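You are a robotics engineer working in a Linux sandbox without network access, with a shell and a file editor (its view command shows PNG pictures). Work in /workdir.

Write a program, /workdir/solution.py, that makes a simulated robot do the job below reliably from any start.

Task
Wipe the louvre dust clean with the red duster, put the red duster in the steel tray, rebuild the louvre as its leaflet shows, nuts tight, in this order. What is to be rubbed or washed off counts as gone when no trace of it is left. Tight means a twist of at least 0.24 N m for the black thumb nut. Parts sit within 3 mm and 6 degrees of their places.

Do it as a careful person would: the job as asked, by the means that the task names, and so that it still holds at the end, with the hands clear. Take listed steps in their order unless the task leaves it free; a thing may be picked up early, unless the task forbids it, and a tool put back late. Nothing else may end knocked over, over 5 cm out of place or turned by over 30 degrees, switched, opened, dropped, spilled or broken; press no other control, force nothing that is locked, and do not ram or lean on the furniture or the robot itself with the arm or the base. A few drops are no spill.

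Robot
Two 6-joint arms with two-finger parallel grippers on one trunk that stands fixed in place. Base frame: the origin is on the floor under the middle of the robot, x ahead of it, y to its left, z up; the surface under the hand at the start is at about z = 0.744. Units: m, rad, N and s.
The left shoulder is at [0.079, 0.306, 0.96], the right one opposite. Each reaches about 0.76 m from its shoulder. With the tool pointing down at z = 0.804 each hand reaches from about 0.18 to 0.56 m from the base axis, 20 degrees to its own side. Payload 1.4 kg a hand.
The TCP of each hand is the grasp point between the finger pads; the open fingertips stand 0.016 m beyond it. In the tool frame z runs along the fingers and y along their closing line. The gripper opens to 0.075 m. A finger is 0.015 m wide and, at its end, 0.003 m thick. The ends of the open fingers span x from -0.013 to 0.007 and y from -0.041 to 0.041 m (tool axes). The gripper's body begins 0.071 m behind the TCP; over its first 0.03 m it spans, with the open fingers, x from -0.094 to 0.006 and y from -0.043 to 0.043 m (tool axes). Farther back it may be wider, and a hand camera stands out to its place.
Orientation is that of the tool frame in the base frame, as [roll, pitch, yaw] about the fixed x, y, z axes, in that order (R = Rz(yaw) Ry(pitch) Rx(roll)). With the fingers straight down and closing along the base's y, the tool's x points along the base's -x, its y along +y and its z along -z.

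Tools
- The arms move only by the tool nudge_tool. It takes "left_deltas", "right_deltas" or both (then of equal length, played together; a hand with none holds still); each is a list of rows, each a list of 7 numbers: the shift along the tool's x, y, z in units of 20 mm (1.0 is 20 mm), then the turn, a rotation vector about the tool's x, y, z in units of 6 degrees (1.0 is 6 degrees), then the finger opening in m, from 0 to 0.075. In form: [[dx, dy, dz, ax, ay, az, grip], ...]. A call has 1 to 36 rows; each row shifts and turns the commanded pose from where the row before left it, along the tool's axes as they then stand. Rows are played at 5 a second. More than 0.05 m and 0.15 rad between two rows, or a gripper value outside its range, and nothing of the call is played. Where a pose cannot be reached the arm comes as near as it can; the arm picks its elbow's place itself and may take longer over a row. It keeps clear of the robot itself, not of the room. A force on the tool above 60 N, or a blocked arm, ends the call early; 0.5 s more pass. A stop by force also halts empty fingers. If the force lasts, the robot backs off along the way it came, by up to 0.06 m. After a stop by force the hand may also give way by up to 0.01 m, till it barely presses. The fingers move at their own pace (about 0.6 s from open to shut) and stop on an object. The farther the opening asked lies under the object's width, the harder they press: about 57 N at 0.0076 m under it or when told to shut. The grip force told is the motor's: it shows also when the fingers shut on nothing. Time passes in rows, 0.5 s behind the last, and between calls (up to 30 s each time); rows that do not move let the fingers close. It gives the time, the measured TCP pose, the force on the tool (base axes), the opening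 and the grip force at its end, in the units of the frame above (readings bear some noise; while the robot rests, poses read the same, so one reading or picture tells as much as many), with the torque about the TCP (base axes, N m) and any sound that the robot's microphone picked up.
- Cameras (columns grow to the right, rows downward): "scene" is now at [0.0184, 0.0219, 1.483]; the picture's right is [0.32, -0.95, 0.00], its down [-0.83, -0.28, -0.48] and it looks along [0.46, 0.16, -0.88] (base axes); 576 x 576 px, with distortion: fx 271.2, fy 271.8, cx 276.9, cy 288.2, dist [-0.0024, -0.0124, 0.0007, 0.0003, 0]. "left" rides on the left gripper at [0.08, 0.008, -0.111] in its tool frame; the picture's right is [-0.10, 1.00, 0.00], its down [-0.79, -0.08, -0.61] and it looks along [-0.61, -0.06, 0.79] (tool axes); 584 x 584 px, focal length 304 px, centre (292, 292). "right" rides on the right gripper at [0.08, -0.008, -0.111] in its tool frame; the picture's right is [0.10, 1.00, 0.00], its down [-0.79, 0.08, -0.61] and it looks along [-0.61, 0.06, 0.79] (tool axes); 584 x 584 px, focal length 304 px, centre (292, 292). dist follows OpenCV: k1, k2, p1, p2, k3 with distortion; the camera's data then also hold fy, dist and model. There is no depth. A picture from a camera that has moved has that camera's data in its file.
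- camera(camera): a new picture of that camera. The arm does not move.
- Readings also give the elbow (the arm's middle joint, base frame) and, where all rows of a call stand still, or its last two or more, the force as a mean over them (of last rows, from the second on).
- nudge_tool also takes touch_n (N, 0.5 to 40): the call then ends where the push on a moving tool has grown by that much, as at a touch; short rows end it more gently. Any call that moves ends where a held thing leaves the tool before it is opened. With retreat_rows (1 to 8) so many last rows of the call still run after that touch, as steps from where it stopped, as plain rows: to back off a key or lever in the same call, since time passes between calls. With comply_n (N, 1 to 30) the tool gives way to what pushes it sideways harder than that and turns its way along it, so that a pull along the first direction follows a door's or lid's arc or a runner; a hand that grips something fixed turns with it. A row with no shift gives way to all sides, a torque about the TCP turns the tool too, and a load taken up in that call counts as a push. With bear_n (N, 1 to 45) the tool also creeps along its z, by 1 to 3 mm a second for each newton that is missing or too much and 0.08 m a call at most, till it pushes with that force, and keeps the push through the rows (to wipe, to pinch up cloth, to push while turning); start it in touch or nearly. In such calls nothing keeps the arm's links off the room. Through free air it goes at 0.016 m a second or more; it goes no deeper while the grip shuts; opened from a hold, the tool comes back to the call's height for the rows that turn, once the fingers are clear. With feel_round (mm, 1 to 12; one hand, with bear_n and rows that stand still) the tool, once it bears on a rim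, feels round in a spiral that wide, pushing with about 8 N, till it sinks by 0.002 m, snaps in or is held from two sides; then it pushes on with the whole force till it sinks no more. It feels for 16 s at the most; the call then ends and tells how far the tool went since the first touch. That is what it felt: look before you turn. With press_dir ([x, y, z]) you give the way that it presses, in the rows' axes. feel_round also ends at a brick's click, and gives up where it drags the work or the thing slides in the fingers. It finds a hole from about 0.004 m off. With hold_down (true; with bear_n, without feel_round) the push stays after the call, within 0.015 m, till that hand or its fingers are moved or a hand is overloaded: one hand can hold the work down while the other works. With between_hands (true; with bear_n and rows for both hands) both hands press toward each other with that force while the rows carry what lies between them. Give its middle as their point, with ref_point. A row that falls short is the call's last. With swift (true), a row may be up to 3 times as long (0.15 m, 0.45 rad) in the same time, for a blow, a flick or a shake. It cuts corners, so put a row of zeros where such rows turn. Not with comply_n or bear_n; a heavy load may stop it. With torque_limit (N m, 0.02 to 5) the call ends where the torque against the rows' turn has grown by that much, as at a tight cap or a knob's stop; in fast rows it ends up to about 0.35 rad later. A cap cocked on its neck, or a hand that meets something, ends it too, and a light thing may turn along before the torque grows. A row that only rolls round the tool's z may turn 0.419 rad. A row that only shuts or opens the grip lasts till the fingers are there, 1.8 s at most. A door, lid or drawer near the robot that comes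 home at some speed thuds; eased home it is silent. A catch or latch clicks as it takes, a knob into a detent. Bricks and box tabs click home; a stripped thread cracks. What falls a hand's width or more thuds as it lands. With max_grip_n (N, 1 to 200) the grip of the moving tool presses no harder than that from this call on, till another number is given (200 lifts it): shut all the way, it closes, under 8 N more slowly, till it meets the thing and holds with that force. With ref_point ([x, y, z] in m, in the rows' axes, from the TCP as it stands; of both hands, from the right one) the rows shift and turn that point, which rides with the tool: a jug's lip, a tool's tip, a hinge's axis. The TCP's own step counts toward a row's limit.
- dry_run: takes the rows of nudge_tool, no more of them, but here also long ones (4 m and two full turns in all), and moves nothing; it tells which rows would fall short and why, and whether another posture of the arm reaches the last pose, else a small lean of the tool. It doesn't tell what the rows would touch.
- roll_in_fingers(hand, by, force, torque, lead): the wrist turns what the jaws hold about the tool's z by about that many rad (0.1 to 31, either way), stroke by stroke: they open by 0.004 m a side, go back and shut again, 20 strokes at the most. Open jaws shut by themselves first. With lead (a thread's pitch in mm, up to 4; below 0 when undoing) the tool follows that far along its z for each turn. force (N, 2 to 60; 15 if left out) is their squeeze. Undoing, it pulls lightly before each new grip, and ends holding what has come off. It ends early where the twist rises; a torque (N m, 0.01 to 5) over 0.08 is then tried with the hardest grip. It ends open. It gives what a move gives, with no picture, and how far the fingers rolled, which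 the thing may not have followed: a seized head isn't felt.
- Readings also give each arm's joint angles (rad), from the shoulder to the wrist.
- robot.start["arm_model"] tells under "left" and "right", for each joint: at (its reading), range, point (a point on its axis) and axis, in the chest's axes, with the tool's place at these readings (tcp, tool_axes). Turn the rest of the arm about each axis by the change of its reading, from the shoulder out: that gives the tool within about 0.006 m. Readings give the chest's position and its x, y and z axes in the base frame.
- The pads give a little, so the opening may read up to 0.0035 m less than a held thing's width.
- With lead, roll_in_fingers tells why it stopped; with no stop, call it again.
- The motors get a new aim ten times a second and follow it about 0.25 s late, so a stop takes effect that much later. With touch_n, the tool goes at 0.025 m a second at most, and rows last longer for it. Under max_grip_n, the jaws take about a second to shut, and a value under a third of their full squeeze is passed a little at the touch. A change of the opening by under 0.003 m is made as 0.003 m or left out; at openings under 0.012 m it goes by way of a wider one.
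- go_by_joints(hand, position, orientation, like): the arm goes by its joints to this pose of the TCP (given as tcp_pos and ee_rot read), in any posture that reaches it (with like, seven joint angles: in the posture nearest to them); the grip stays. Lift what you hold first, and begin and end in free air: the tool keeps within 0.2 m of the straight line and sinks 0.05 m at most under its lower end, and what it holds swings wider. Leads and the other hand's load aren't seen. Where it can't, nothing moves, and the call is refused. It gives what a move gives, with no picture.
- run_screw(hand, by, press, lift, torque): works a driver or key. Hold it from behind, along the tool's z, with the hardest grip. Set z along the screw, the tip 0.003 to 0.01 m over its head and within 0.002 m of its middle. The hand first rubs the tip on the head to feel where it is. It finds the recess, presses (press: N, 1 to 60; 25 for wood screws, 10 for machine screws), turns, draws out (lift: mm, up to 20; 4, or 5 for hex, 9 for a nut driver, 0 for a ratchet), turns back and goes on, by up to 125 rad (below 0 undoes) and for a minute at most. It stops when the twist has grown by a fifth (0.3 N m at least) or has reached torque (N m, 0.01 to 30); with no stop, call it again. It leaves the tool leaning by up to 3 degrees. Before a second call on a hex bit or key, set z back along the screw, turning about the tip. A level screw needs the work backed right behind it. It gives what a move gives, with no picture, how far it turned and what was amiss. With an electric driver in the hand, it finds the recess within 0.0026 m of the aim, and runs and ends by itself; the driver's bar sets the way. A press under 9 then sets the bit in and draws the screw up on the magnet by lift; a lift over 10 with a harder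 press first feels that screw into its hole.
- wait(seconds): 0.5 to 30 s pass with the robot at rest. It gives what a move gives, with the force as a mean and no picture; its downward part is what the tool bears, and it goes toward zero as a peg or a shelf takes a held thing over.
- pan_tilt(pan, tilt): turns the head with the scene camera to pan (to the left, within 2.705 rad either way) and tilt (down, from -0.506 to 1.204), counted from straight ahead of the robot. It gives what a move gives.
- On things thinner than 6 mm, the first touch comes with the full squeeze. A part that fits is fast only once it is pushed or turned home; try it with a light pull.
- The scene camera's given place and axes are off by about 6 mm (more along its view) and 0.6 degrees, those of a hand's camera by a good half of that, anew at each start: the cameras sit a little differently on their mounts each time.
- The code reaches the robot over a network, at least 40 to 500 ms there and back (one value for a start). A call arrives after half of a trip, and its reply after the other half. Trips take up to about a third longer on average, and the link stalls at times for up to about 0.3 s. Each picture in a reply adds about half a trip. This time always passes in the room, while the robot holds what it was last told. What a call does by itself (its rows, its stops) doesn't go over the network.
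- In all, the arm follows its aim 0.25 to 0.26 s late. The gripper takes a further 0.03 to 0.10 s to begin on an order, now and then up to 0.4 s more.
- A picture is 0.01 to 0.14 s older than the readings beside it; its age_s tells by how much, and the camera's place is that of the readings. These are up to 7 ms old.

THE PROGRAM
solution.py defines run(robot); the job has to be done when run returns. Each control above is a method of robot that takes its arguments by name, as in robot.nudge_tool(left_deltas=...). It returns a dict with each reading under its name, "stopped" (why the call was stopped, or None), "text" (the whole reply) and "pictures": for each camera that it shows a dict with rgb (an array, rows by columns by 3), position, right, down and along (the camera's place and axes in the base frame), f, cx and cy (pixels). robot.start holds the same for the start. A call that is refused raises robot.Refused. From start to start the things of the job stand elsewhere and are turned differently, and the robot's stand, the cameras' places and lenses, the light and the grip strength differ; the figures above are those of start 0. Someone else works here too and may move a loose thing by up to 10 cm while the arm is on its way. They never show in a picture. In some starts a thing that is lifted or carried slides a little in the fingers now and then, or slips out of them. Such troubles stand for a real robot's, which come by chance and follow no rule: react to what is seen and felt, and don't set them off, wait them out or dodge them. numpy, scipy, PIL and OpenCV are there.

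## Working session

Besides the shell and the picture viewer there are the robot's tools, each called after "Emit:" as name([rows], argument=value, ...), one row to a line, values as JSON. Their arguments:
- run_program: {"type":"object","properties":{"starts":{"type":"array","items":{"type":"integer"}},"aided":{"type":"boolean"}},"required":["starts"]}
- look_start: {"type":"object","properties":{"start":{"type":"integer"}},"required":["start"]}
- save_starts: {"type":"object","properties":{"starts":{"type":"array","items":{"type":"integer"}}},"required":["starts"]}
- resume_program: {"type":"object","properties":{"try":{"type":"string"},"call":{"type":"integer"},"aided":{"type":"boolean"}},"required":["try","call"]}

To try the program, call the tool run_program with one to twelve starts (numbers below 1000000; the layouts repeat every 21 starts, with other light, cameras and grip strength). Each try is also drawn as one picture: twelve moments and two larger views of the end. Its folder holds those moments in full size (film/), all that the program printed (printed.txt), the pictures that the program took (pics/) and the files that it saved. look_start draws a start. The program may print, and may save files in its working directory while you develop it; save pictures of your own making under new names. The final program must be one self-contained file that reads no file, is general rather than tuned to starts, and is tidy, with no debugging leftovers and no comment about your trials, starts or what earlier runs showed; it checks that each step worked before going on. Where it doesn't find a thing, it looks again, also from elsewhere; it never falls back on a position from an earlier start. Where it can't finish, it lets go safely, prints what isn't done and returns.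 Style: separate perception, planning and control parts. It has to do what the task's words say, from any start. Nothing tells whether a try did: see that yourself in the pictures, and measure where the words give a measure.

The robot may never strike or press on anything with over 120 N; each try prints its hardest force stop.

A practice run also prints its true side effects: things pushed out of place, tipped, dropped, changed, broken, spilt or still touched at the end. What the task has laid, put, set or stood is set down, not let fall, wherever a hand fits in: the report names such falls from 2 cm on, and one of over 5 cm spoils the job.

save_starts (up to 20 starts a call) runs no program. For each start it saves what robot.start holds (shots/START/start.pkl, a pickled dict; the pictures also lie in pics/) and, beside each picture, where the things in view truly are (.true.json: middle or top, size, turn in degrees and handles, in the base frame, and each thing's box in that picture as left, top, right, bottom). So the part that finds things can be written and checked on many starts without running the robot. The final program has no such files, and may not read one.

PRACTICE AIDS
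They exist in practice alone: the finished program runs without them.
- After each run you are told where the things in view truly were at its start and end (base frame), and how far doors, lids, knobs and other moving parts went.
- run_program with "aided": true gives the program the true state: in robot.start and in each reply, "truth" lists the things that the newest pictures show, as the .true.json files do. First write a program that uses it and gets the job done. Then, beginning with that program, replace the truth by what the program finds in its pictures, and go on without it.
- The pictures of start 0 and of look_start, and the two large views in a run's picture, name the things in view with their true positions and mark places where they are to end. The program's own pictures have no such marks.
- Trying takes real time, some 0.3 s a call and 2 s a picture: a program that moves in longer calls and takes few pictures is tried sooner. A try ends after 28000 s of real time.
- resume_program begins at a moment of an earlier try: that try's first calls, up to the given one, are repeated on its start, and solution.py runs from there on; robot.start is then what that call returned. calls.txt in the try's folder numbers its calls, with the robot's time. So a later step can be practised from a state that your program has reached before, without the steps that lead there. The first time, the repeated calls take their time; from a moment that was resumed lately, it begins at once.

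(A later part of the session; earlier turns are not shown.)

```bash
cd /workdir/dev; cat > ba0.py <<'E'
from snaps import *
from kin import *
from scipy.optimize import least_squares
from scipy.ndimage import map_coordinates,gaussian_filter
np.set_printoptions(precision=2,suppress=True,linewidth=200)
G0=dict(vo=165.,vi=131.,un=-102.,uf=147.,ui=84.5,bf=142.,bm=133.,bn=114.,bv=152.,b1=103.,b2=92.)
def segs(g):
    g={k:v/1000 for k,v in g.items()};S=[]
    def poly(pts,sign,skip=()):
        for i in range(len(pts)):
            if i not in skip: S.append((np.r_[pts[i],0],np.r_[pts[(i+1)%len(pts)],0],sign))
    poly([(g['un'],-g['vo']),(g['uf'],-g['vo']),(g['uf'],g['vo']),(g['un'],g['vo'])],1,(1,))
    poly([(-g['ui'],-g['vi']),(g['ui'],-g['vi']),(g['ui'],g['vi']),(-g['ui'],g['vi'])],-1,(3,))
    poly([(g['bn'],-g['b2']),(g['bm'],-g['b1']),(g['bm'],-g['bv']),(g['bf'],-g['bv']),(g['bf'],g['bv']),(g['bm'],g['bv']),(g['bm'],g['b1']),(g['bn'],g['b2'])],-1,(3,))
    S.append((np.r_[g['uf'],-g['vo'],0],np.r_[g['uf'],g['vo'],0],1))
    S.append((np.r_[-g['ui'],g['vi'],0],np.r_[-g['ui'],-g['vi'],0],-1))
    return S
NS=[max(2,int(np.linalg.norm(b-a)/0.005)) for a,b,s in segs(G0)]
def samples(g):
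    P=[];N=[];I=[]
    for k,((a,b,s),n) in enumerate(zip(segs(g),NS)):
        t=(np.arange(n)+0.7)/(n+0.4);P.append(a+t[:,None]*(b-a));d=(b-a)/np.linalg.norm(b-a);N.append(np.tile(d*s,(n,1)));I+=[k]*n
    return np.vstack(P),np.vstack(N),np.array(I)
def proj(X,R,t,f=303.8):
    Y=(X-t)@R;return Y[:,:2]/np.maximum(Y[:,2:],1e-3)*f+291.5
def gray(rgb): return gaussian_filter(rgb.astype(np.float32)@np.float32([.4,.4,.2]),0.6)
def measure(im,mask,P,T,R,t,r):
    a=proj(P,R,t);b=proj(P+T*1e-3,R,t);d=b-a;d/=np.linalg.norm(d,axis=1)[:,None]+1e-12;n=np.c_[d[:,1],-d[:,0]]
    s=np.arange(-r-1,r+1.01,0.5)
    q=a[:,None]+n[:,None]*s[None,:,None]
    v=np.mean([map_coordinates(im,(q+d[:,None]*k)[...,::-1].transpose(2,0,1),order=1,mode='nearest') for k in(-1.5,0,1.5)],0)
    g=v[:,2:]-v[:,:-2];s=s[1:-1]
    i=(g*(1-0.3*(s/r)**2))[:,1:-1].argmax(1)+1;k=np.arange(len(P))
    den=g[k,i-1]-2*g[k,i]+g[k,i+1];off=s[i]+0.25*(g[k,i-1]-g[k,i+1])/np.minimum(den,-1e-6)
    m=a+n*off[:,None]
    ok=(g[k,i]>5)&(g[k,i]>=g[k,i-1])&(g[k,i]>=g[k,i+1])&(a.min(1)>3)&(a.max(1)<580)&((P-t)@R[:,2]>0.03)
    mi=np.clip(m.round().astype(int),0,583);ok&=~mask[mi[:,1],mi[:,0]]
    return m,n,ok,g[k,i]
def track(im,mask,g,R,t,rs=(30,20,12,7,4,3,2.5),c=None):
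    P,T,I=samples(g);R0_,t0=R,t
    for r in rs:
        m,n,ok,_=measure(im,mask,P,T,R,t,r)
        def res(x):
            R2=Rv(x[:3])@R;t2=t+x[3:]
            return np.r_[((proj(P[ok],R2,t2)-m[ok])*n[ok]).sum(1)/max(r/6,0.4),Rot.from_matrix(R2@R0_.T).as_rotvec()/0.05,(t2-t0)/0.015]
        s=least_squares(res,np.zeros(6),loss='cauchy',x_scale=[1,1,1,.2,.2,.2]);R=Rv(s.x[:3])@R;t=t+s.x[3:]
    e=((proj(P,R,t)-m)*n).sum(1)
    a=proj(P,R,t);ai=np.clip(a.round().astype(int),0,583);vis=(a.min(1)>3)&(a.max(1)<580)&~mask[ai[:,1],ai[:,0]]&((P-t)@R[:,2]>0.03)
    return R,t,(ok&(abs(e)<1)).sum(),vis.sum()
def gmask(S,h):
    mx=np.max([s['pic']['rgb'].max(2) for s in S if s['cam']==h and s['name'] is None],0)
    md=np.percentile([s['pic']['rgb'].max(2) for s in S if s['cam']==h and s['name'] is None],80,axis=0)
    m=(md<85).astype(np.uint8);m[:240]=0
    return cv2.dilate(cv2.morphologyEx(m,cv2.MORPH_CLOSE,np.ones((9,9))),np.ones((7,7)))>0
def draw(rgb,P,R,t,sc=1,col=(255,0,0)):
    o=cv2.resize(rgb,None,fx=sc,fy=sc,interpolation=cv2.INTER_CUBIC)
    for u,v in proj(P,R,t):
        if abs(u)<2000 and abs(v)<2000: cv2.circle(o,(int(((u+.5)*sc-.5)*16),int(((v+.5)*sc-.5)*16)),12,col,-1,cv2.LINE_AA,4)
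    return o
if __name__=='__main__':
    S=load('004');F=Rz(D(9));c=np.array([0.493,0.041,0.775])+F@[-0.125,0,0]
    out={};ims=[]
    for h in('left','right'):
        mask=gmask(S,h);dR=np.eye(3);dt=np.zeros(3)
        for i,s in enumerate(S):
            if s['cam']!=h or s['name']=='grip': continue
            p=s['pic'];R=F.T@np.c_[p['right'],p['down'],p['along']];R=Rot.from_matrix(R).as_matrix();t=F.T@(p['position']-c)
            im=gray(p['rgb'])
            r=max([track(im,mask,G0,R,t,rs) for rs in((30,20,12,7,4,3,2.5),(45,30,20,12,7,4,3,2.5),(15,10,7,4,3,2.5))],key=lambda r:r[2])
            out[i]=r;print(i,h,r[2],r[3],np.degrees(Rot.from_matrix(r[0]@R.T).as_rotvec()),(r[1]-t)*1000) if i%4==0 else 0
            if i%8==0: ims.append(draw(p['rgb'],samples(G0)[0],r[0],r[1])[:400])
    pickle.dump(out,open('ba0.pkl','wb'));sheet(ims[:9],'a',3)
E
time python3 ba0.py
```

```text
4 left 272 393 [ 1.55 -1.15 -2.62] [10.15 15.34 -7.89]
8 left 213 395 [ 0.67  0.51 -3.38] [ 5.75 17.53  0.48]
12 left 135 245 [ 3.31 -0.14 -3.14] [-9.63  8.53 -3.11]
16 left 145 225 [ 2.5   8.98 -3.3 ] [36.58  6.91  9.76]
20 left 210 381 [ 2.52 -0.34 -1.73] [ 7.75 10.65 -6.04]
24 left 152 195 [ 2.02 -1.03 -3.14] [  9.11  15.24 -35.11]
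28 left 179 360 [ 4.81  8.89 -2.13] [ 48.02 -11.29  28.16]
32 left 172 240 [ 0.95  0.82 -4.36] [ 25.46  -5.68 -22.56]
36 left 141 228 [ 0.53  1.55 -5.43] [ 22.84  12.54 -10.23]
44 left 36 166 [-0.3   1.33 -1.05] [-11.22   7.34   5.5 ]
48 left 98 161 [ 0.27  3.19 -5.4 ] [23.39 14.82  0.19]
52 right 190 375 [3.61 0.1  1.51] [12.01  7.   -0.26]
56 right 206 373 [ 6.47 -0.87  2.01] [ 3.65 -5.38 11.31]
60 right 108 423 [ 11.31 -20.88   1.26] [-40.4  -22.62 -97.95]
64 right 190 343 [ 1.9  -0.75  1.89] [ 5.   19.54  7.69]
68 right 237 344 [ -0.8  -35.98  -3.84] [-124.97  -28.61 -205.9 ]
72 right 172 300 [ 5.03 -3.51  1.65] [-3.55  0.13 -6.61]
76 right 126 423 [ 2.53 -0.66  1.2 ] [  11.69 -124.12    1.23]
80 right 198 316 [ 4.6 -2.7  3. ] [ 2.04 -0.56 -0.32]
84 right 159 307 [ 2.78 -0.07  2.02] [ 7.22 12.5  11.53]
real	0m27.068s
user	0m25.998s
sys	0m0.309s
```

View /workdir/v/a.png

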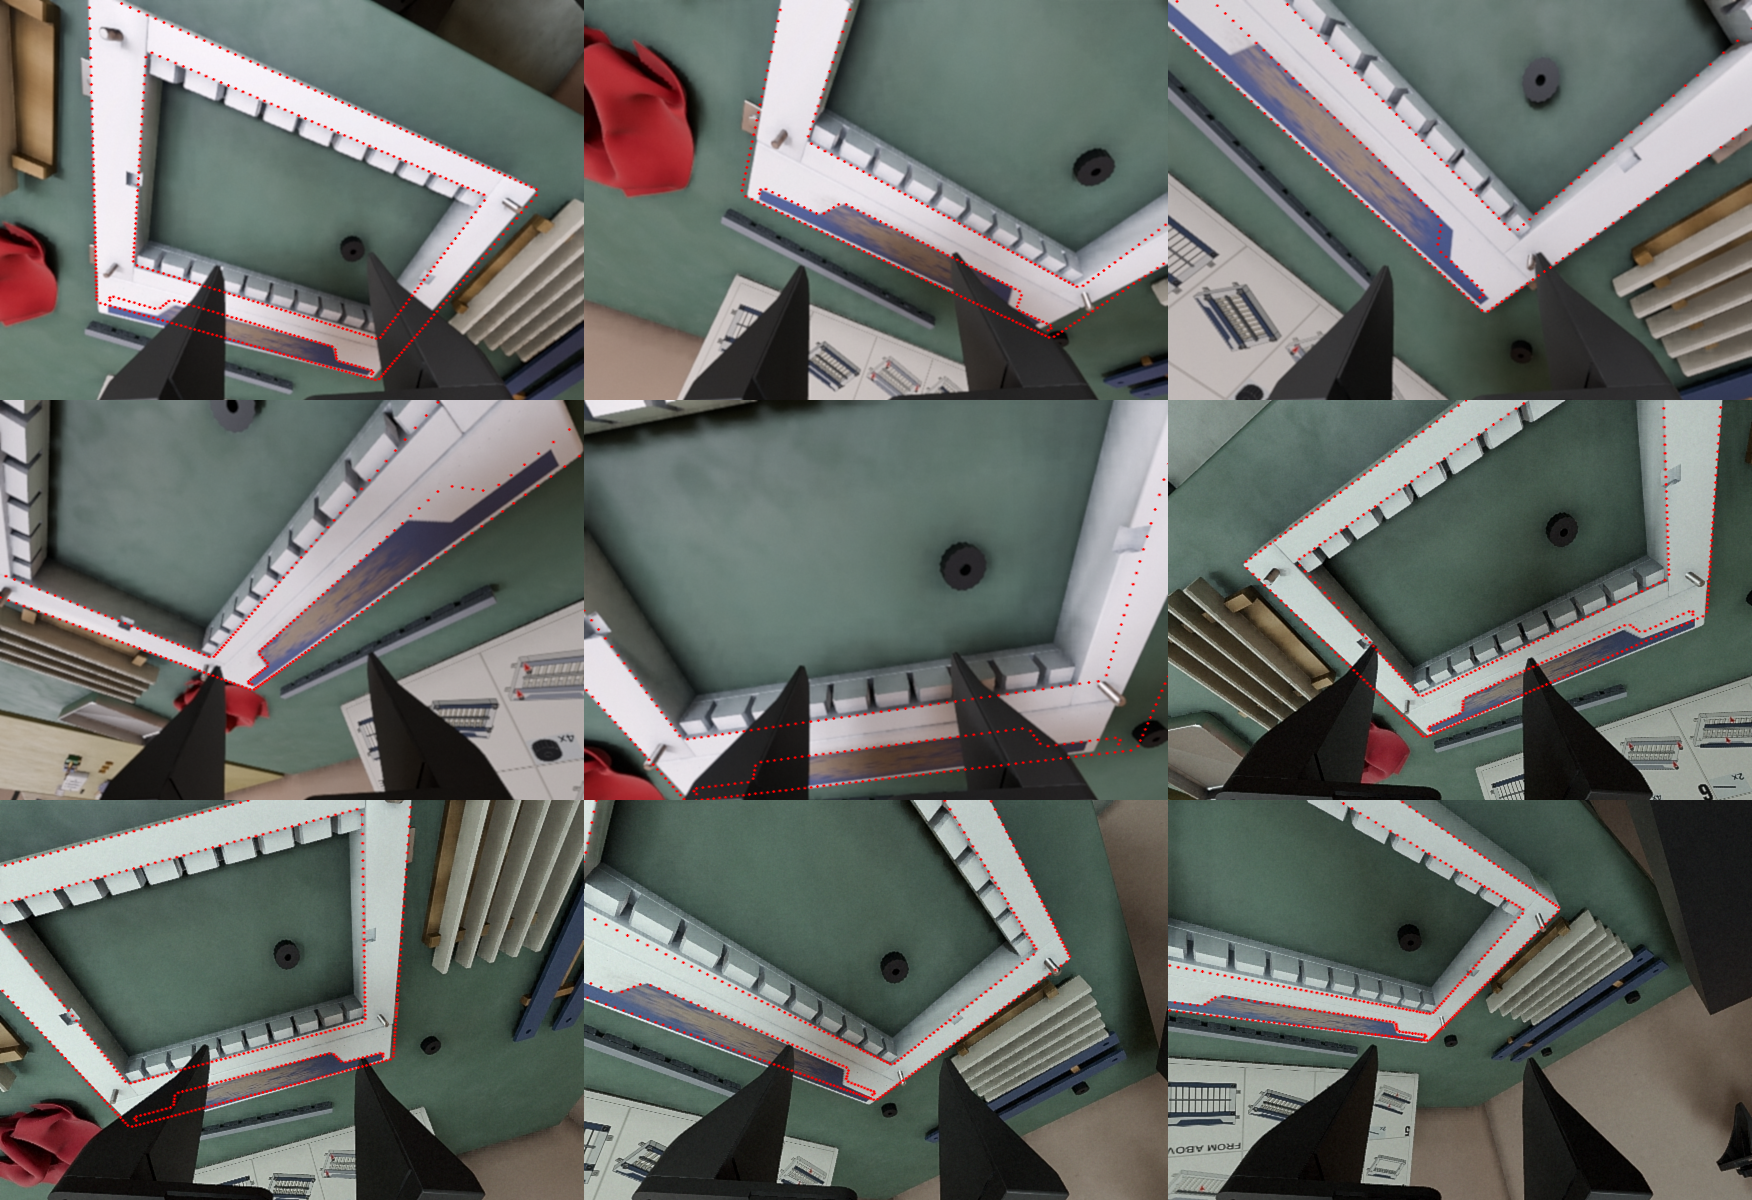

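```bash
cd /workdir/dev; cat > rect.py <<'E'
from ba0 import *
def rectify(rgb,R,t,z=0,u=(-0.12,0.165),v=(-0.185,0.185),res=0.00025,grid=0.01):
    us=np.arange(u[1],u[0],-res);vs=np.arange(v[1],v[0],-res)
    U,V=np.meshgrid(us,vs,indexing='ij');X=np.c_[U.ravel(),V.ravel(),np.full(U.size,z)]
    uv=proj(X,R,t).reshape(*U.shape,2).astype(np.float32)
    o=cv2.remap(rgb,uv[...,0],uv[...,1],cv2.INTER_CUBIC)
    if grid:
        g=o.copy()
        for a in np.arange(-0.3,0.3,grid):
            r=int(round((u[1]-a)/res));c=int(round((v[1]-a)/res))
            cv2.line(g,(0,r),(o.shape[1],r),(255,0,0),1);cv2.line(g,(c,0),(c,o.shape[0]),(255,0,0),1)
            cv2.putText(o,f'{a*1000:.0f}',(2,r),0,0.4,(255,255,0));cv2.putText(o,f'{a*1000:.0f}',(c-12,12),0,0.4,(255,255,0))
        o=cv2.addWeighted(o,0.8,g,0.2,0)
    return o
E
python3 - <<'E'
from rect import *
S=load('004');out=pickle.load(open('ba0.pkl','rb'))
print(sorted([(round(r[2]/r[3],2),i,r[3]) for i,r in out.items()])[::-1][:12])
import cv2
# start 0 left picture, hand-picked
rgb=cv2.imread('../shots/0/pics/000_left.png')[...,::-1].copy()
uv=np.array([(650,262),(628,662),(187,657),(581,310),(581,600),(52,310),(196,600)])/2-0.25
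X=np.array([(-102,165),(147,165),(147,-165),(-85,132),(85,132),(-85,-132),(85,-132)])/1000
X=np.c_[X,np.zeros(len(X))]
K=np.array([[303.8,0,291.5],[0,303.8,291.5],[0,0,1]])
i=[0,1,2,3,5]
_,r,t=cv2.solvePnP(X[i],uv[i],K,None,flags=cv2.SOLVEPNP_IPPE);R=cv2.Rodrigues(r)[0].T;t=-R@t.ravel()
print(t,proj(X,R,t)-uv)
sheet([rectify(rgb,R,t)],'a',1)
E
```

```text
[(np.float64(0.8), 23, np.int64(206)), (np.float64(0.78), 24, np.int64(195)), (np.float64(0.78), 22, np.int64(169)), (np.float64(0.76), 71, np.int64(269)), (np.float64(0.75), 6, np.int64(212)), (np.float64(0.73), 75, np.int64(211)), (np.float64(0.73), 62, np.int64(187)), (np.float64(0.73), 35, np.int64(277)), (np.float64(0.73), 27, np.int64(263)), (np.float64(0.72), 32, np.int64(240)), (np.float64(0.7), 82, np.int64(288)), (np.float64(0.69), 68, np.int64(344))]
[-0.14  0.16  0.32] [[-2.73 -0.48]
 [ 3.37  2.56]
 [-2.95 -0.49]
 [-3.15 -3.77]
 [ 1.77 -3.71]
 [ 5.09  1.21]
 [-2.5  -6.78]]
```

View /workdir/v/a.png

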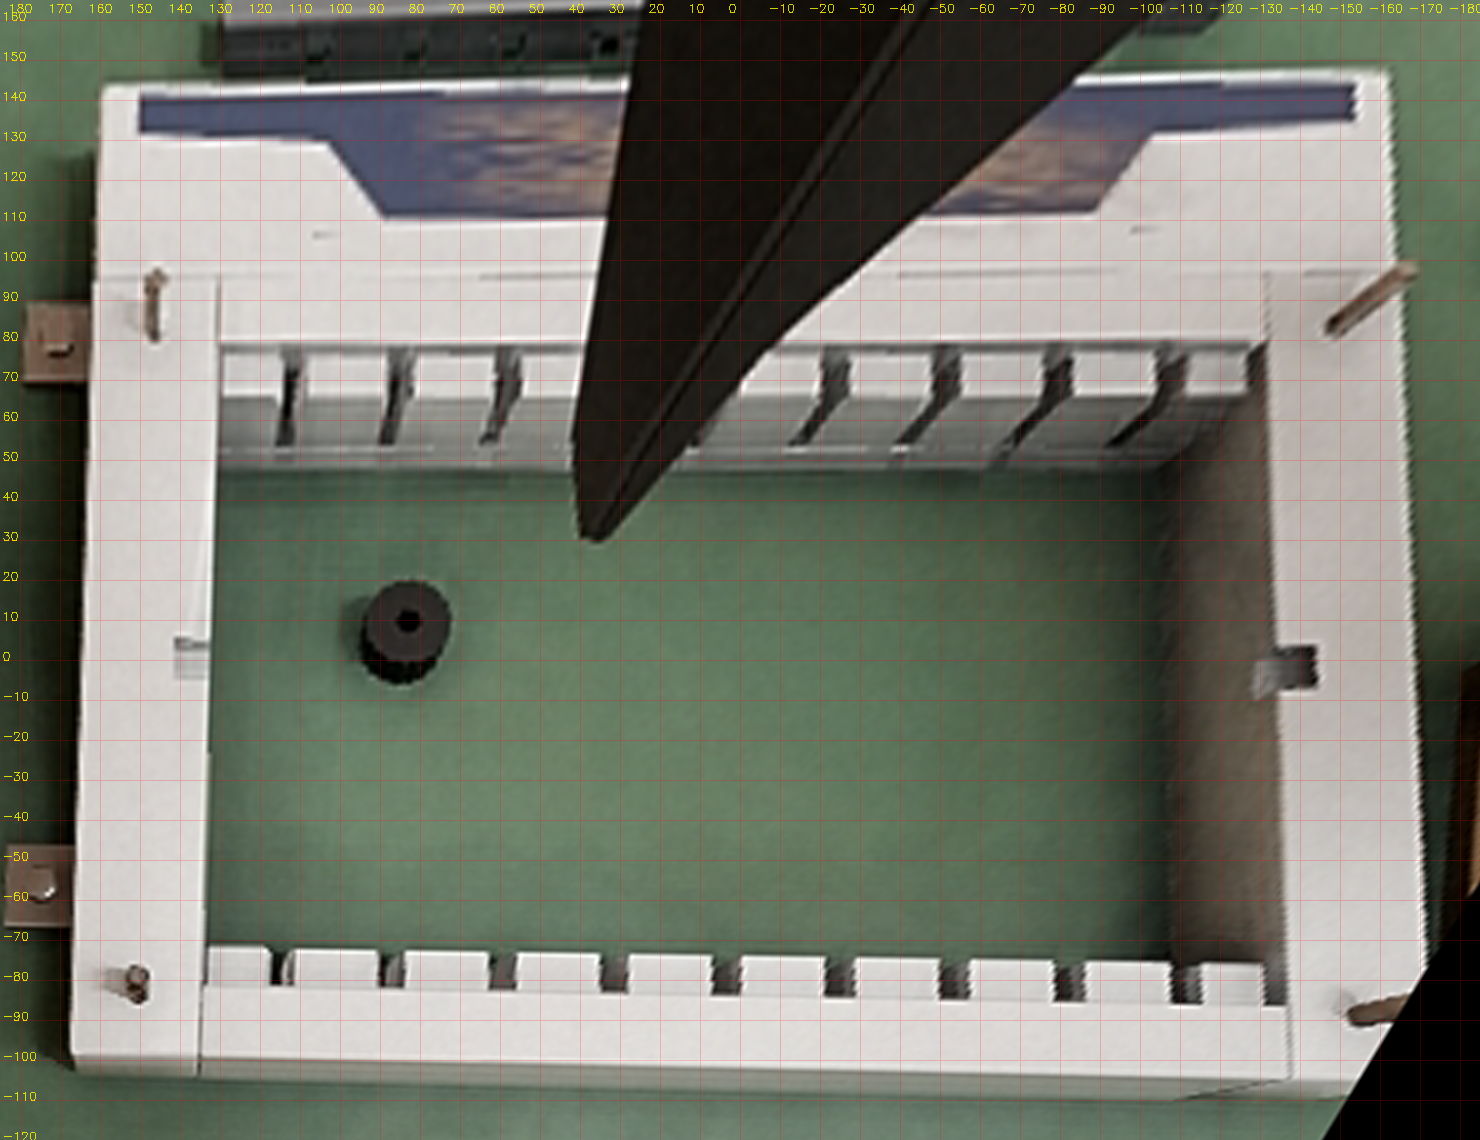

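```bash
cd /workdir/dev; python3 - <<'E'
from rect import *
rgb=cv2.imread('../shots/0/pics/000_left.png')[...,::-1].copy()
uv=np.array([(650,262),(628,662),(187,657),(581,310),(581,600),(52,310),(196,600)])/2-0.25
X=np.array([(-102,165),(147,165),(147,-165),(-85,132),(85,132),(-85,-132),(85,-132)])/1000
X=np.c_[X,np.zeros(len(X))]
K=np.array([[303.8,0,291.5],[0,303.8,291.5],[0,0,1]])
i=[0,1,2,3,5]
_,r,t=cv2.solvePnP(X[i],uv[i],K,None,flags=cv2.SOLVEPNP_IPPE);R=cv2.Rodrigues(r)[0].T;t=-R@t.ravel()
pts=[('uf','vo',102,87),('uf','-vo',1385,70),('-un','vo',72,1055),('-ui','vi',204,985),('-ui','-vi',1288,1005),('-un','vi',200,1057),('-un','-vi',1291,1080),('ui','vi',220,344),('ui','-vi',1266,340),('un','vi',218,275),('un','-vi',1267,272),
('bf','bv',140,96),('bm','bv',139,132),('bm2','b1',328,143),('bn','b2',385,218),('bn','-b2',1098,210),('bm2','-b1',1153,134),('bm','-bv',1354,121),('bf','-bv',1355,84),('su','sv',153,330),('su','-sv',1335,325),('-su','sv',135,980),('-su','-sv',1360,1013),('pu','pv',174,637),('-pu','pv',174,678),('pu','-pv',1316,647),('-pu','-pv',1316,687)]
obs=proj(np.array([(0.165-p[3]*0.00025,0.185-p[2]*0.00025,0) for p in pts]),R,t)
g=dict(G0,un=102,bm2=131,su=85,sv=148,pu=5,pv=141);ks=[k for k in g if k!='vo']
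def res(x):
    gg=dict(g,**dict(zip(ks,x[6:])));X=np.array([(eval(a,{},gg),eval(b,{},gg),0) for a,b,_,_ in pts])/1000
    return (proj(X,Rv(x[:3])@R,t+x[3:6])-obs).ravel()
s=least_squares(res,np.r_[np.zeros(6),[g[k] for k in ks]]);print(dict(zip(ks,s.x[6:].round(1).tolist())),s.fun.std())
E
```

```text
{'vi': 132.7, 'un': 104.4, 'uf': 157.9, 'ui': 85.7, 'bf': 154.0, 'bm': 144.1, 'bn': 119.6, 'bv': 155.6, 'b1': 105.5, 'b2': 90.7, 'bm2': 140.6, 'su': 87.0, 'sv': 149.5, 'pu': 5.3, 'pv': 142.0} 0.4804362964682152
```

```bash
cd /workdir/dev; cat > ba1.py <<'E'
from snaps import *
from kin import *
import rect
from scipy.optimize import least_squares
from scipy.ndimage import map_coordinates,gaussian_filter
from ba0 import gmask,draw,proj,gray,measure
np.set_printoptions(precision=2,suppress=True,linewidth=200)
G0={'vo':165.,'vi': 132.7, 'un': 104.4, 'uf': 157.9, 'ui': 85.7, 'bf': 154.0, 'bm': 144.1, 'bn': 119.6, 'bv': 155.6, 'b1': 105.5, 'b2': 90.7, 'bm2': 140.6,'ut':73.5,'zt':-4.,'pitch':28.,'sw':4.,'pu':5.5,'pv':142.}
def segs(g):
    g={k:v/1000 for k,v in g.items()};S=[]
    def poly(pts,sign,z=0,skip=()):
        for i in range(len(pts)):
            if i not in skip: S.append((np.r_[pts[i],z],np.r_[pts[(i+1)%len(pts)],z],sign))
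    poly([(-g['un'],-g['vo']),(g['uf'],-g['vo']),(g['uf'],g['vo']),(-g['un'],g['vo'])],1)
    ui,vi,pu,pv=g['ui'],g['vi'],g['pu'],g['pv']
    poly([(-ui,-vi),(-pu,-vi),(-pu,-pv),(pu,-pv),(pu,-vi),(ui,-vi),(ui,vi),(pu,vi),(pu,pv),(-pu,pv),(-pu,vi),(-ui,vi)],-1)
    poly([(g['bn'],-g['b2']),(g['bm2'],-g['b1']),(g['bm'],-g['bv']),(g['bf'],-g['bv']),(g['bf'],g['bv']),(g['bm'],g['bv']),(g['bm2'],g['b1']),(g['bn'],g['b2'])],-1)
    e=[-vi]+[(k-4)*g['pitch']+s*g['sw'] for k in range(9) for s in(-1,1)]+[vi]
    for k in range(10):
        a,b=e[2*k],e[2*k+1];skip=[1]+([0] if k==0 else [])+([2] if k==9 else [])
        poly([(g['ut'],a),(ui-0.003,a),(ui-0.003,b),(g['ut'],b)],1,g['zt'],skip)
        poly([(-g['ut'],a),(-ui+0.003,a),(-ui+0.003,b),(-g['ut'],b)],-1,g['zt'],skip)
    return S
NS=[max(2,int(np.linalg.norm(b-a)/0.005)) for a,b,s in segs(G0)]
def samples(g):
    P=[];N=[];I=[]
    for k,((a,b,s),n) in enumerate(zip(segs(g),NS)):
        t=(np.arange(n)+1)/(n+1);P.append(a+t[:,None]*(b-a));d=(b-a)/np.linalg.norm(b-a);N.append(np.tile(d*s,(n,1)));I+=[k]*n
    return np.vstack(P),np.vstack(N),np.array(I)
def jac(P,R,t,n):
    Y=(P-t)@R;gY=np.c_[n[:,0]/Y[:,2],n[:,1]/Y[:,2],-(n*Y[:,:2]).sum(1)/Y[:,2]**2]*303.8;gX=gY@R.T
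    return np.c_[-np.cross(P-t,gX),-gX],gX
def track(im,mask,M,R,t,rs):
    P,T,I=M;R0_,t0=R,t;W=np.diag([1/0.05**2]*3+[1/0.015**2]*3)
    for r in rs:
        m,n,ok,_=measure(im,mask,P,T,R,t,r);sg=max(r/5,0.4)
        for it in range(4):
            e=((proj(P[ok],R,t)-m[ok])*n[ok]).sum(1);J=jac(P[ok],R,t,n[ok])[0];w=1/(sg*sg+e*e)
            d=np.r_[Rot.from_matrix(R@R0_.T).as_rotvec(),t-t0]
            x=-np.linalg.solve(J.T@(J*w[:,None])+W,J.T@(w*e)+W@d);R=Rv(x[:3])@R;t=t+x[3:]
    e=((proj(P,R,t)-m)*n).sum(1)
    a=proj(P,R,t);ai=np.clip(a.round().astype(int),0,583);vis=(a.min(1)>3)&(a.max(1)<580)&~mask[ai[:,1],ai[:,0]]&((P-t)@R[:,2]>0.03)
    return R,t,int((ok&(abs(e)<1)).sum()),int(vis.sum())
def coarse(im,mask,M,R,t,K=6):
    P,T,I=M;a=proj(P,R,t);k=(a.min(1)>-40)&(a.max(1)<624)&((P-t)@R[:,2]>0.03);P=P[k];T=T[k];a=a[k]
    d=proj(P+T*1e-3,R,t)-a;d/=np.linalg.norm(d,axis=1)[:,None];n=np.c_[d[:,1],-d[:,0]]
    gy,gx=np.gradient(gaussian_filter(im,2.5));s=1/np.sqrt(gx*gx+gy*gy+16);G=np.dstack([gx*s,gy*s])*~mask[...,None];G=np.pad(G,((1,1),(1,1),(0,0)))
    Y=(P-t)@R;g=np.radians(np.arange(-6,6.1,0.6));W=np.array([(x,y,z) for x in g for y in g for z in np.radians(np.arange(-6,6.1,1.5))])
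    Z=np.einsum('kij,nj->kni',Rv(W),Y);uv=np.clip((Z[...,:2]/Z[...,2:]*303.8+293).astype(int),0,585)
    sc=(G[uv[...,1],uv[...,0]]*n).sum(2);sc=(np.maximum(sc,0)**2).sum(1);out=[]
    for _ in range(K):
        j=sc.argmax();out.append(R@Rv(W[j]).T);sc[np.linalg.norm(W-W[j],axis=1)<D(1.6)]=-1
    return out
def ba(data,g,fixed=('vo',),rounds=4):
    ks=[k for k in g if k not in fixed]
    for rnd in range(rounds):
        M=samples(g);P=M[0];dP=np.array([samples(dict(g,**{k:g[k]+1}))[0]-P for k in ks]);H=np.eye(len(ks))*0.1;b=np.zeros(len(ks))
        for d in data:
            d['R'],d['t'],d['in'],d['vis']=track(d['im'],d['mask'],M,d['R'],d['t'],(4,2.5))
            if d['in']<0.55*d['vis']: continue
            m,n,ok,_=measure(d['im'],d['mask'],P,M[1],d['R'],d['t'],3);e=((proj(P,d['R'],d['t'])-m)*n).sum(1)[ok]
            J,gX=jac(P[ok],d['R'],d['t'],n[ok]);A=np.einsum('knj,nj->nk',dP[:,ok],gX);w=1/(0.25+e*e)
            Q=np.linalg.inv(J.T@(J*w[:,None])+np.eye(6));B=A.T@(J*w[:,None]);H+=A.T@(A*w[:,None])-B@Q@B.T;b+=A.T@(w*e)-B@Q@J.T@(w*e)
        x=-np.linalg.solve(H,b);g=dict(g,**{k:g[k]+v for k,v in zip(ks,x)})
    print({k:round(float(v),2) for k,v in g.items()},np.median([d['in']/d['vis'] for d in data]))
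    return g
if __name__=='__main__':
    S=load('004');F=Rz(D(9));c=np.array([0.493,0.041,0.775])+F@[-0.135,0,0]
    data=[];M=samples(G0)
    for h in('left','right'):
        mask=gmask(S,h)
        for i,s in enumerate(S):
            if s['cam']!=h or s['name']=='grip': continue
            p=s['pic'];R=F.T@np.c_[p['right'],p['down'],p['along']];R=Rot.from_matrix(R).as_matrix();t=F.T@(p['position']-c)
            im=gray(p['rgb'])
            r=max([track(im,mask,M,R1,t,(12,8,6,4,3,2.5)) for R1 in coarse(im,mask,M,R,t)],key=lambda r:r[2])
            data.append(dict(i=i,h=h,im=im,mask=mask,R=r[0],t=r[1]))
    g=ba(data,G0,rounds=6);g=ba(data,g,rounds=6);M=samples(g)
    pickle.dump((g,[{k:v for k,v in d.items() if k not in('im','mask')} for d in data]),open('ba1.pkl','wb'))
    print([(d['i'],round(d['in']/d['vis'],2)) for d in data if d['in']<0.6*d['vis']])
    sheet([draw(S[d['i']]['pic']['rgb'],M[0],d['R'],d['t'])[:400] for d in data[7::8][:9]],'a',3)
E
time python3 ba1.py
```

```text
{'vo': 165.0, 'vi': 131.9, 'un': 102.92, 'uf': 157.89, 'ui': 85.15, 'bf': 154.31, 'bm': 143.49, 'bn': 119.05, 'bv': 155.29, 'b1': 105.6, 'b2': 89.82, 'bm2': 141.14, 'ut': 73.69, 'zt': -4.33, 'pitch': 27.97, 'sw': 3.57, 'pu': 5.36, 'pv': 141.43} 0.9312738766210406
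{'vo': 165.0, 'vi': 131.9, 'un': 102.91, 'uf': 157.89, 'ui': 85.15, 'bf': 154.31, 'bm': 143.48, 'bn': 119.04, 'bv': 155.28, 'b1': 105.59, 'b2': 89.8, 'bm2': 141.13, 'ut': 73.69, 'zt': -4.33, 'pitch': 27.97, 'sw': 3.56, 'pu': 5.36, 'pv': 141.43} 0.9268708730741013
[(43, 0.54), (44, 0.41), (53, 0.59), (84, 0.55)]
real	0m36.304s
user	0m34.463s
sys	0m1.851s
```

View /workdir/v/a.png

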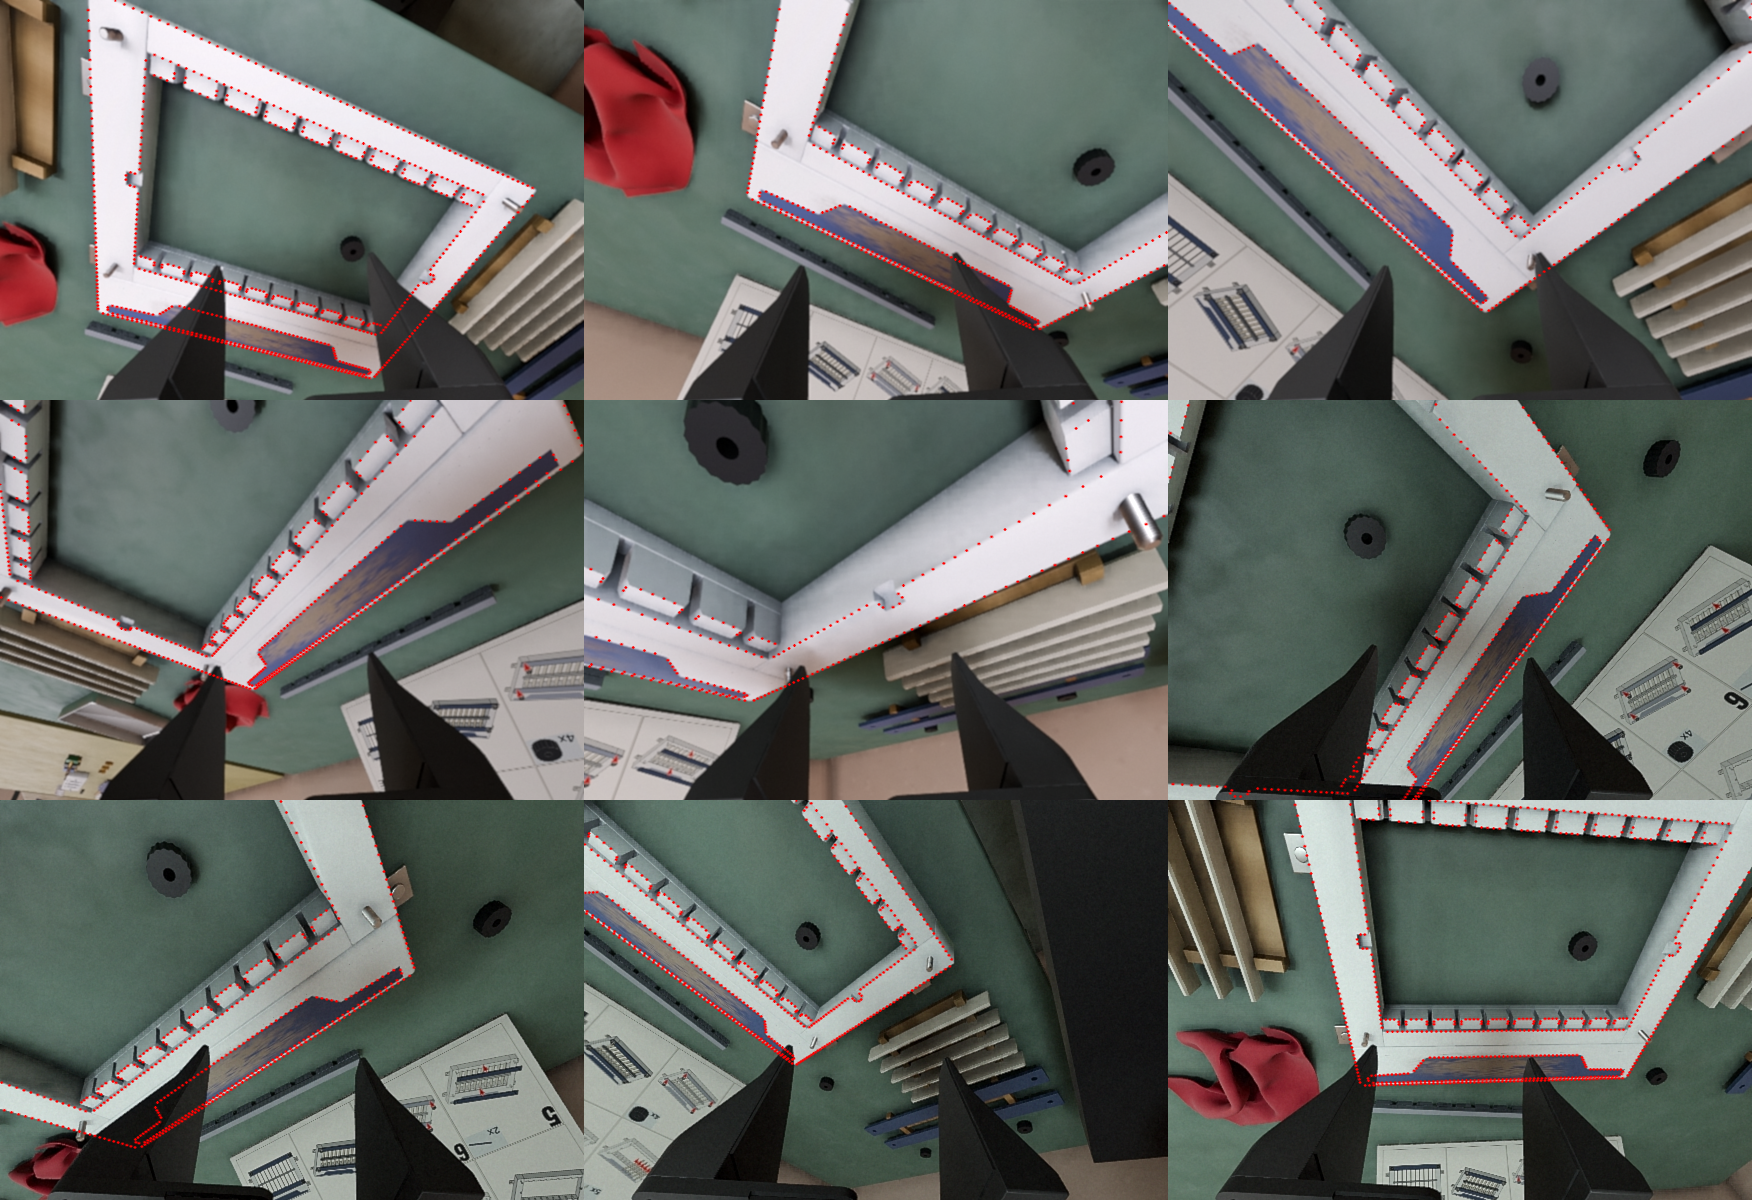

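```bash
cd /workdir/dev; cat > kfit.py <<'E'
from snaps import *
from kin import *
from scipy.optimize import least_squares
np.set_printoptions(precision=2,suppress=True,linewidth=200)
S=load('004');g,data=pickle.load(open('ba1.pkl','rb'))
data=[d for d in data if d['in']>0.75*d['vis']]
for d in data:
    s=S[d['i']];h=d['h'];r=s['read'];p=s['pic']
    d['q']=np.delete(r[h+'_joint angles'],2);d['Rt']=Rot.from_euler('xyz',r[h+'_ee_rot']).as_matrix();d['pt']=np.array(r[h+'_tcp_pos'])
    d['Rc']=Rot.from_matrix(np.c_[p['right'],p['down'],p['along']]).as_matrix();d['pc']=p['position']
def grav(h,q):
    P,A,R=chain(h,q);ms=[(1.4,1,(P[1]+P[2])/2),(1.0,2,(P[2]+P[3])/2),(0.45,3,P[4]),(0.35,4,P[4]+R[:,2]*0.03),(0.7,5,P[6]+R@[-0.035,0,-0.09])]
    return np.array([sum(m*np.cross(c-P[j],[0,0,-9.81])@A[j] for m,k,c in ms if k>=j) for j in range(6)])
if __name__=='__main__':
  for h in('left','right'):
    dd=[d for d in data if d['h']==h]
    print(h,len(dd),'mount',np.mean([d['Rt'].T@(d['pc']-d['pt']) for d in dd],0)*1000,np.std([d['Rt'].T@(d['pc']-d['pt']) for d in dd],0)*1000,'fk-read',np.std([fk(h,d['q'])[0]-d['pt'] for d in dd],0)*1000)
    Rm=Rot.from_matrix([d['Rt'].T@d['Rc'] for d in dd]).mean().as_matrix();pm=np.mean([d['Rt'].T@(d['pc']-d['pt']) for d in dd],0)
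    for d in dd:
        d['tau']=grav(h,d['q']);P,A,R=chain(h,d['q']);d['P']=P;d['A']=A
    for mode in('none','off','off+comp','off+comp+sign','off+comp+gain','off+comp+sin'):
        def res(x):
            F=Rv(x[:3])@Rz(D(9));c=np.array([0.36,0.02,0.775])+x[3:6];o=[]
            for d in dd:
                dq=np.zeros(6)
                if 'off' in mode: dq=dq+x[12:18]
                if 'comp' in mode: dq=dq+x[18:24]*d['tau']
                if 'sign' in mode: dq=dq+x[24:30]*np.tanh(d['tau']/0.1)
                if 'gain' in mode: dq=dq+x[24:30]*d['q']
                if 'sin' in mode: dq=dq+x[24:30]*np.sin(d['q'])+x[30:36]*np.cos(d['q'])
                p,R=fk(h,d['q']+dq);Rc=R@Rv(x[6:9])@Rm;pc=p+R@(pm+x[9:12])
                Rt=F@d['R'];pt=F@d['t']+c
                # compare at the tool point
                o.append(np.r_[Rot.from_matrix(Rt@Rc.T).as_rotvec()/D(0.2),((pt+Rt@[0,0,0.137])-(pc+Rc@[0,0,0.137]))/0.001])
            return np.r_[np.ravel(o),x[:2]/0.001,x[2]/0.01,x[3:6]/0.01,x[6:9]/0.006,x[9:12]/0.003,x[12:]/0.05]
        s=least_squares(res,np.zeros(36),loss='soft_l1',max_nfev=15);e=s.fun[:6*len(dd)].reshape(-1,6);x=s.x
        print(mode,'rms deg',e[:,:3].std(0)*0.2,'mm',e[:,3:].std(0));print('    frame',np.degrees(x[:3]),x[3:6]*1000,'cam',np.degrees(x[6:9]),x[9:12]*1000,'\n    ',*np.degrees(x[12:]).reshape(-1,6))
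E
time python3 kfit.py
```

```text
left 41 mount [  79.93    8.27 -110.55] [0.19 0.26 0.23] fk-read [0.28 0.25 0.26]
none rms deg [0.3  0.6  0.36] mm [1.94 2.56 2.65]
    frame [-2.62 -0.01  0.91] [  0.14 -12.02   2.13] cam [-0.44  0.35  1.86] [ 7.1  2.6 -4.6] 
     [0. 0. 0. 0. 0. 0.] [0. 0. 0. 0. 0. 0.] [0. 0. 0. 0. 0. 0.] [0. 0. 0. 0. 0. 0.]
off rms deg [0.23 0.22 0.16] mm [0.84 0.87 0.62]
    frame [-0.42  0.86  0.49] [-9.45 -0.95  1.51] cam [0.04 0.32 0.55] [ 5.94  0.08 -7.9 ] 
     [ 0.61  0.06  0.53  1.86  1.57 -1.33] [0. 0. 0. 0. 0. 0.] [0. 0. 0. 0. 0. 0.] [0. 0. 0. 0. 0. 0.]
off+comp rms deg [0.31 0.31 0.18] mm [1.35 1.08 0.91]
    frame [-0.76  0.45  0.72] [-8.23 -2.73 -4.57] cam [-0.41 -0.11  0.86] [ 6.87  0.38 -5.31] 
     [ 0.53  0.02  0.04  0.25  0.97 -0.87] [-0.   -0.01  0.33  0.17 -0.01  0.  ] [0. 0. 0. 0. 0. 0.] [0. 0. 0. 0. 0. 0.]
off+comp+sign rms deg [0.21 0.25 0.17] mm [1.08 1.02 0.78]
    frame [-0.8   0.55  0.71] [-7.86 -2.48 -5.09] cam [-0.25  0.05  0.86] [ 6.69  0.8  -4.11] 
     [ 0.53  0.03  0.08  0.39  1.19 -0.89] [-0.   -0.01  0.26  0.09  0.    0.  ] [-0.    0.03  0.08  0.25  0.07  0.02] [0. 0. 0. 0. 0. 0.]
off+comp+gain rms deg [0.22 0.23 0.17] mm [0.96 0.98 0.72]
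    frame [-0.64  0.51  0.62] [-7.21 -1.73 -1.99] cam [-0.14  0.31  0.85] [ 6.41  0.94 -5.83] 
     [ 0.49  0.01  0.06  0.5   0.65 -0.94] [-0.   -0.01  0.2   0.5   0.28  0.  ] [ 0.06  0.01 -0.01  0.29  0.52 -0.1 ] [0. 0. 0. 0. 0. 0.]
off+comp+sin rms deg [0.18 0.15 0.16] mm [0.83 0.82 0.62]
    frame [-0.42  0.75  0.47] [-8.59 -1.2  -1.92] cam [-0.01  0.17  0.77] [ 6.41  0.72 -5.22] 
     [ 0.34  0.04  0.1   0.8   0.83 -0.93] [ 0.   -0.01  0.09  0.53  0.15 -0.01] [ 0.1   0.07  0.08  0.5   0.77 -0.27] [ 0.29  0.11  0.14  0.47  0.27 -0.15]
right 34 mount [  80.     -9.31 -110.81] [0.21 0.25 0.17] fk-read [0.23 0.26 0.33]
none rms deg [0.3  1.15 0.36] mm [2.07 3.37 6.18]
    frame [-3.45  1.65  0.4 ] [  4.49 -21.75  -1.06] cam [-0.79  0.02 -2.28] [ -0.03  -1.16 -11.35] 
     [0. 0. 0. 0. 0. 0.] [0. 0. 0. 0. 0. 0.] [0. 0. 0. 0. 0. 0.] [0. 0. 0. 0. 0. 0.]
off rms deg [0.1  0.16 0.21] mm [0.76 1.18 0.58]
    frame [ 0.39 -0.17  0.08] [25.76 -0.94 -1.04] cam [-0.02  0.3   0.55] [ 1.45  6.09 -5.52] 
     [-1.22 -0.04 -0.23 -4.42 -2.41 -3.23] [0. 0. 0. 0. 0. 0.] [0. 0. 0. 0. 0. 0.] [0. 0. 0. 0. 0. 0.]
off+comp rms deg [0.1  0.13 0.2 ] mm [0.73 1.12 0.54]
    frame [0.11 0.08 0.22] [23.51 -1.79 -3.36] cam [-0.05  0.23 -1.04] [ 1.62  2.52 -4.16] 
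     [-1.08 -0.3   0.12 -4.24 -2.39 -1.68] [ 0.    0.04 -0.06  0.39  1.07 -0.63] [0. 0. 0. 0. 0. 0.] [0. 0. 0. 0. 0. 0.]
off+comp+sign rms deg [0.09 0.13 0.21] mm [0.74 1.13 0.53]
    frame [0.13 0.08 0.21] [23.64 -1.77 -3.07] cam [-0.05  0.23 -0.29] [ 1.6   4.17 -4.2 ] 
     [-1.1  -0.15  0.07 -4.2  -2.4  -2.45] [ 0.    0.03 -0.07  0.42  0.57 -0.04] [ 0.   -0.15  0.07 -0.03  0.1  -0.36] [0. 0. 0. 0. 0. 0.]
off+comp+gain rms deg [0.26 0.24 0.2 ] mm [1.7  1.77 0.88]
    frame [0.09 0.43 0.21] [15.29  2.96  8.67] cam [ 0.09  0.07 -0.8 ] [ 2.02  3.24 -4.16] 
     [ 0.02 -0.23 -0.13 -0.48 -0.66 -0.81] [ 0.   -0.01 -0.4   0.11 -0.    0.01] [-0.09  0.18 -0.2  -0.68 -1.06 -0.07] [0. 0. 0. 0. 0. 0.]
off+comp+sin rms deg [0.22 0.4  0.19] mm [1.77 2.   1.07]
    frame [-0.05  0.24  0.2 ] [16.01  2.71 10.68] cam [ 0.03  0.2  -0.62] [ 1.89  3.64 -5.04] 
     [ 0.05 -0.18 -0.14 -0.52 -1.02 -0.61] [-0.    0.01 -0.48  0.16  0.08  0.01] [ 0.04  0.09 -0.16 -0.58 -0.97 -0.22] [ 0.01 -0.27 -0.05 -0.05  0.2  -0.39]
real	0m23.822s
user	0m24.823s
sys	0m0.082s
```

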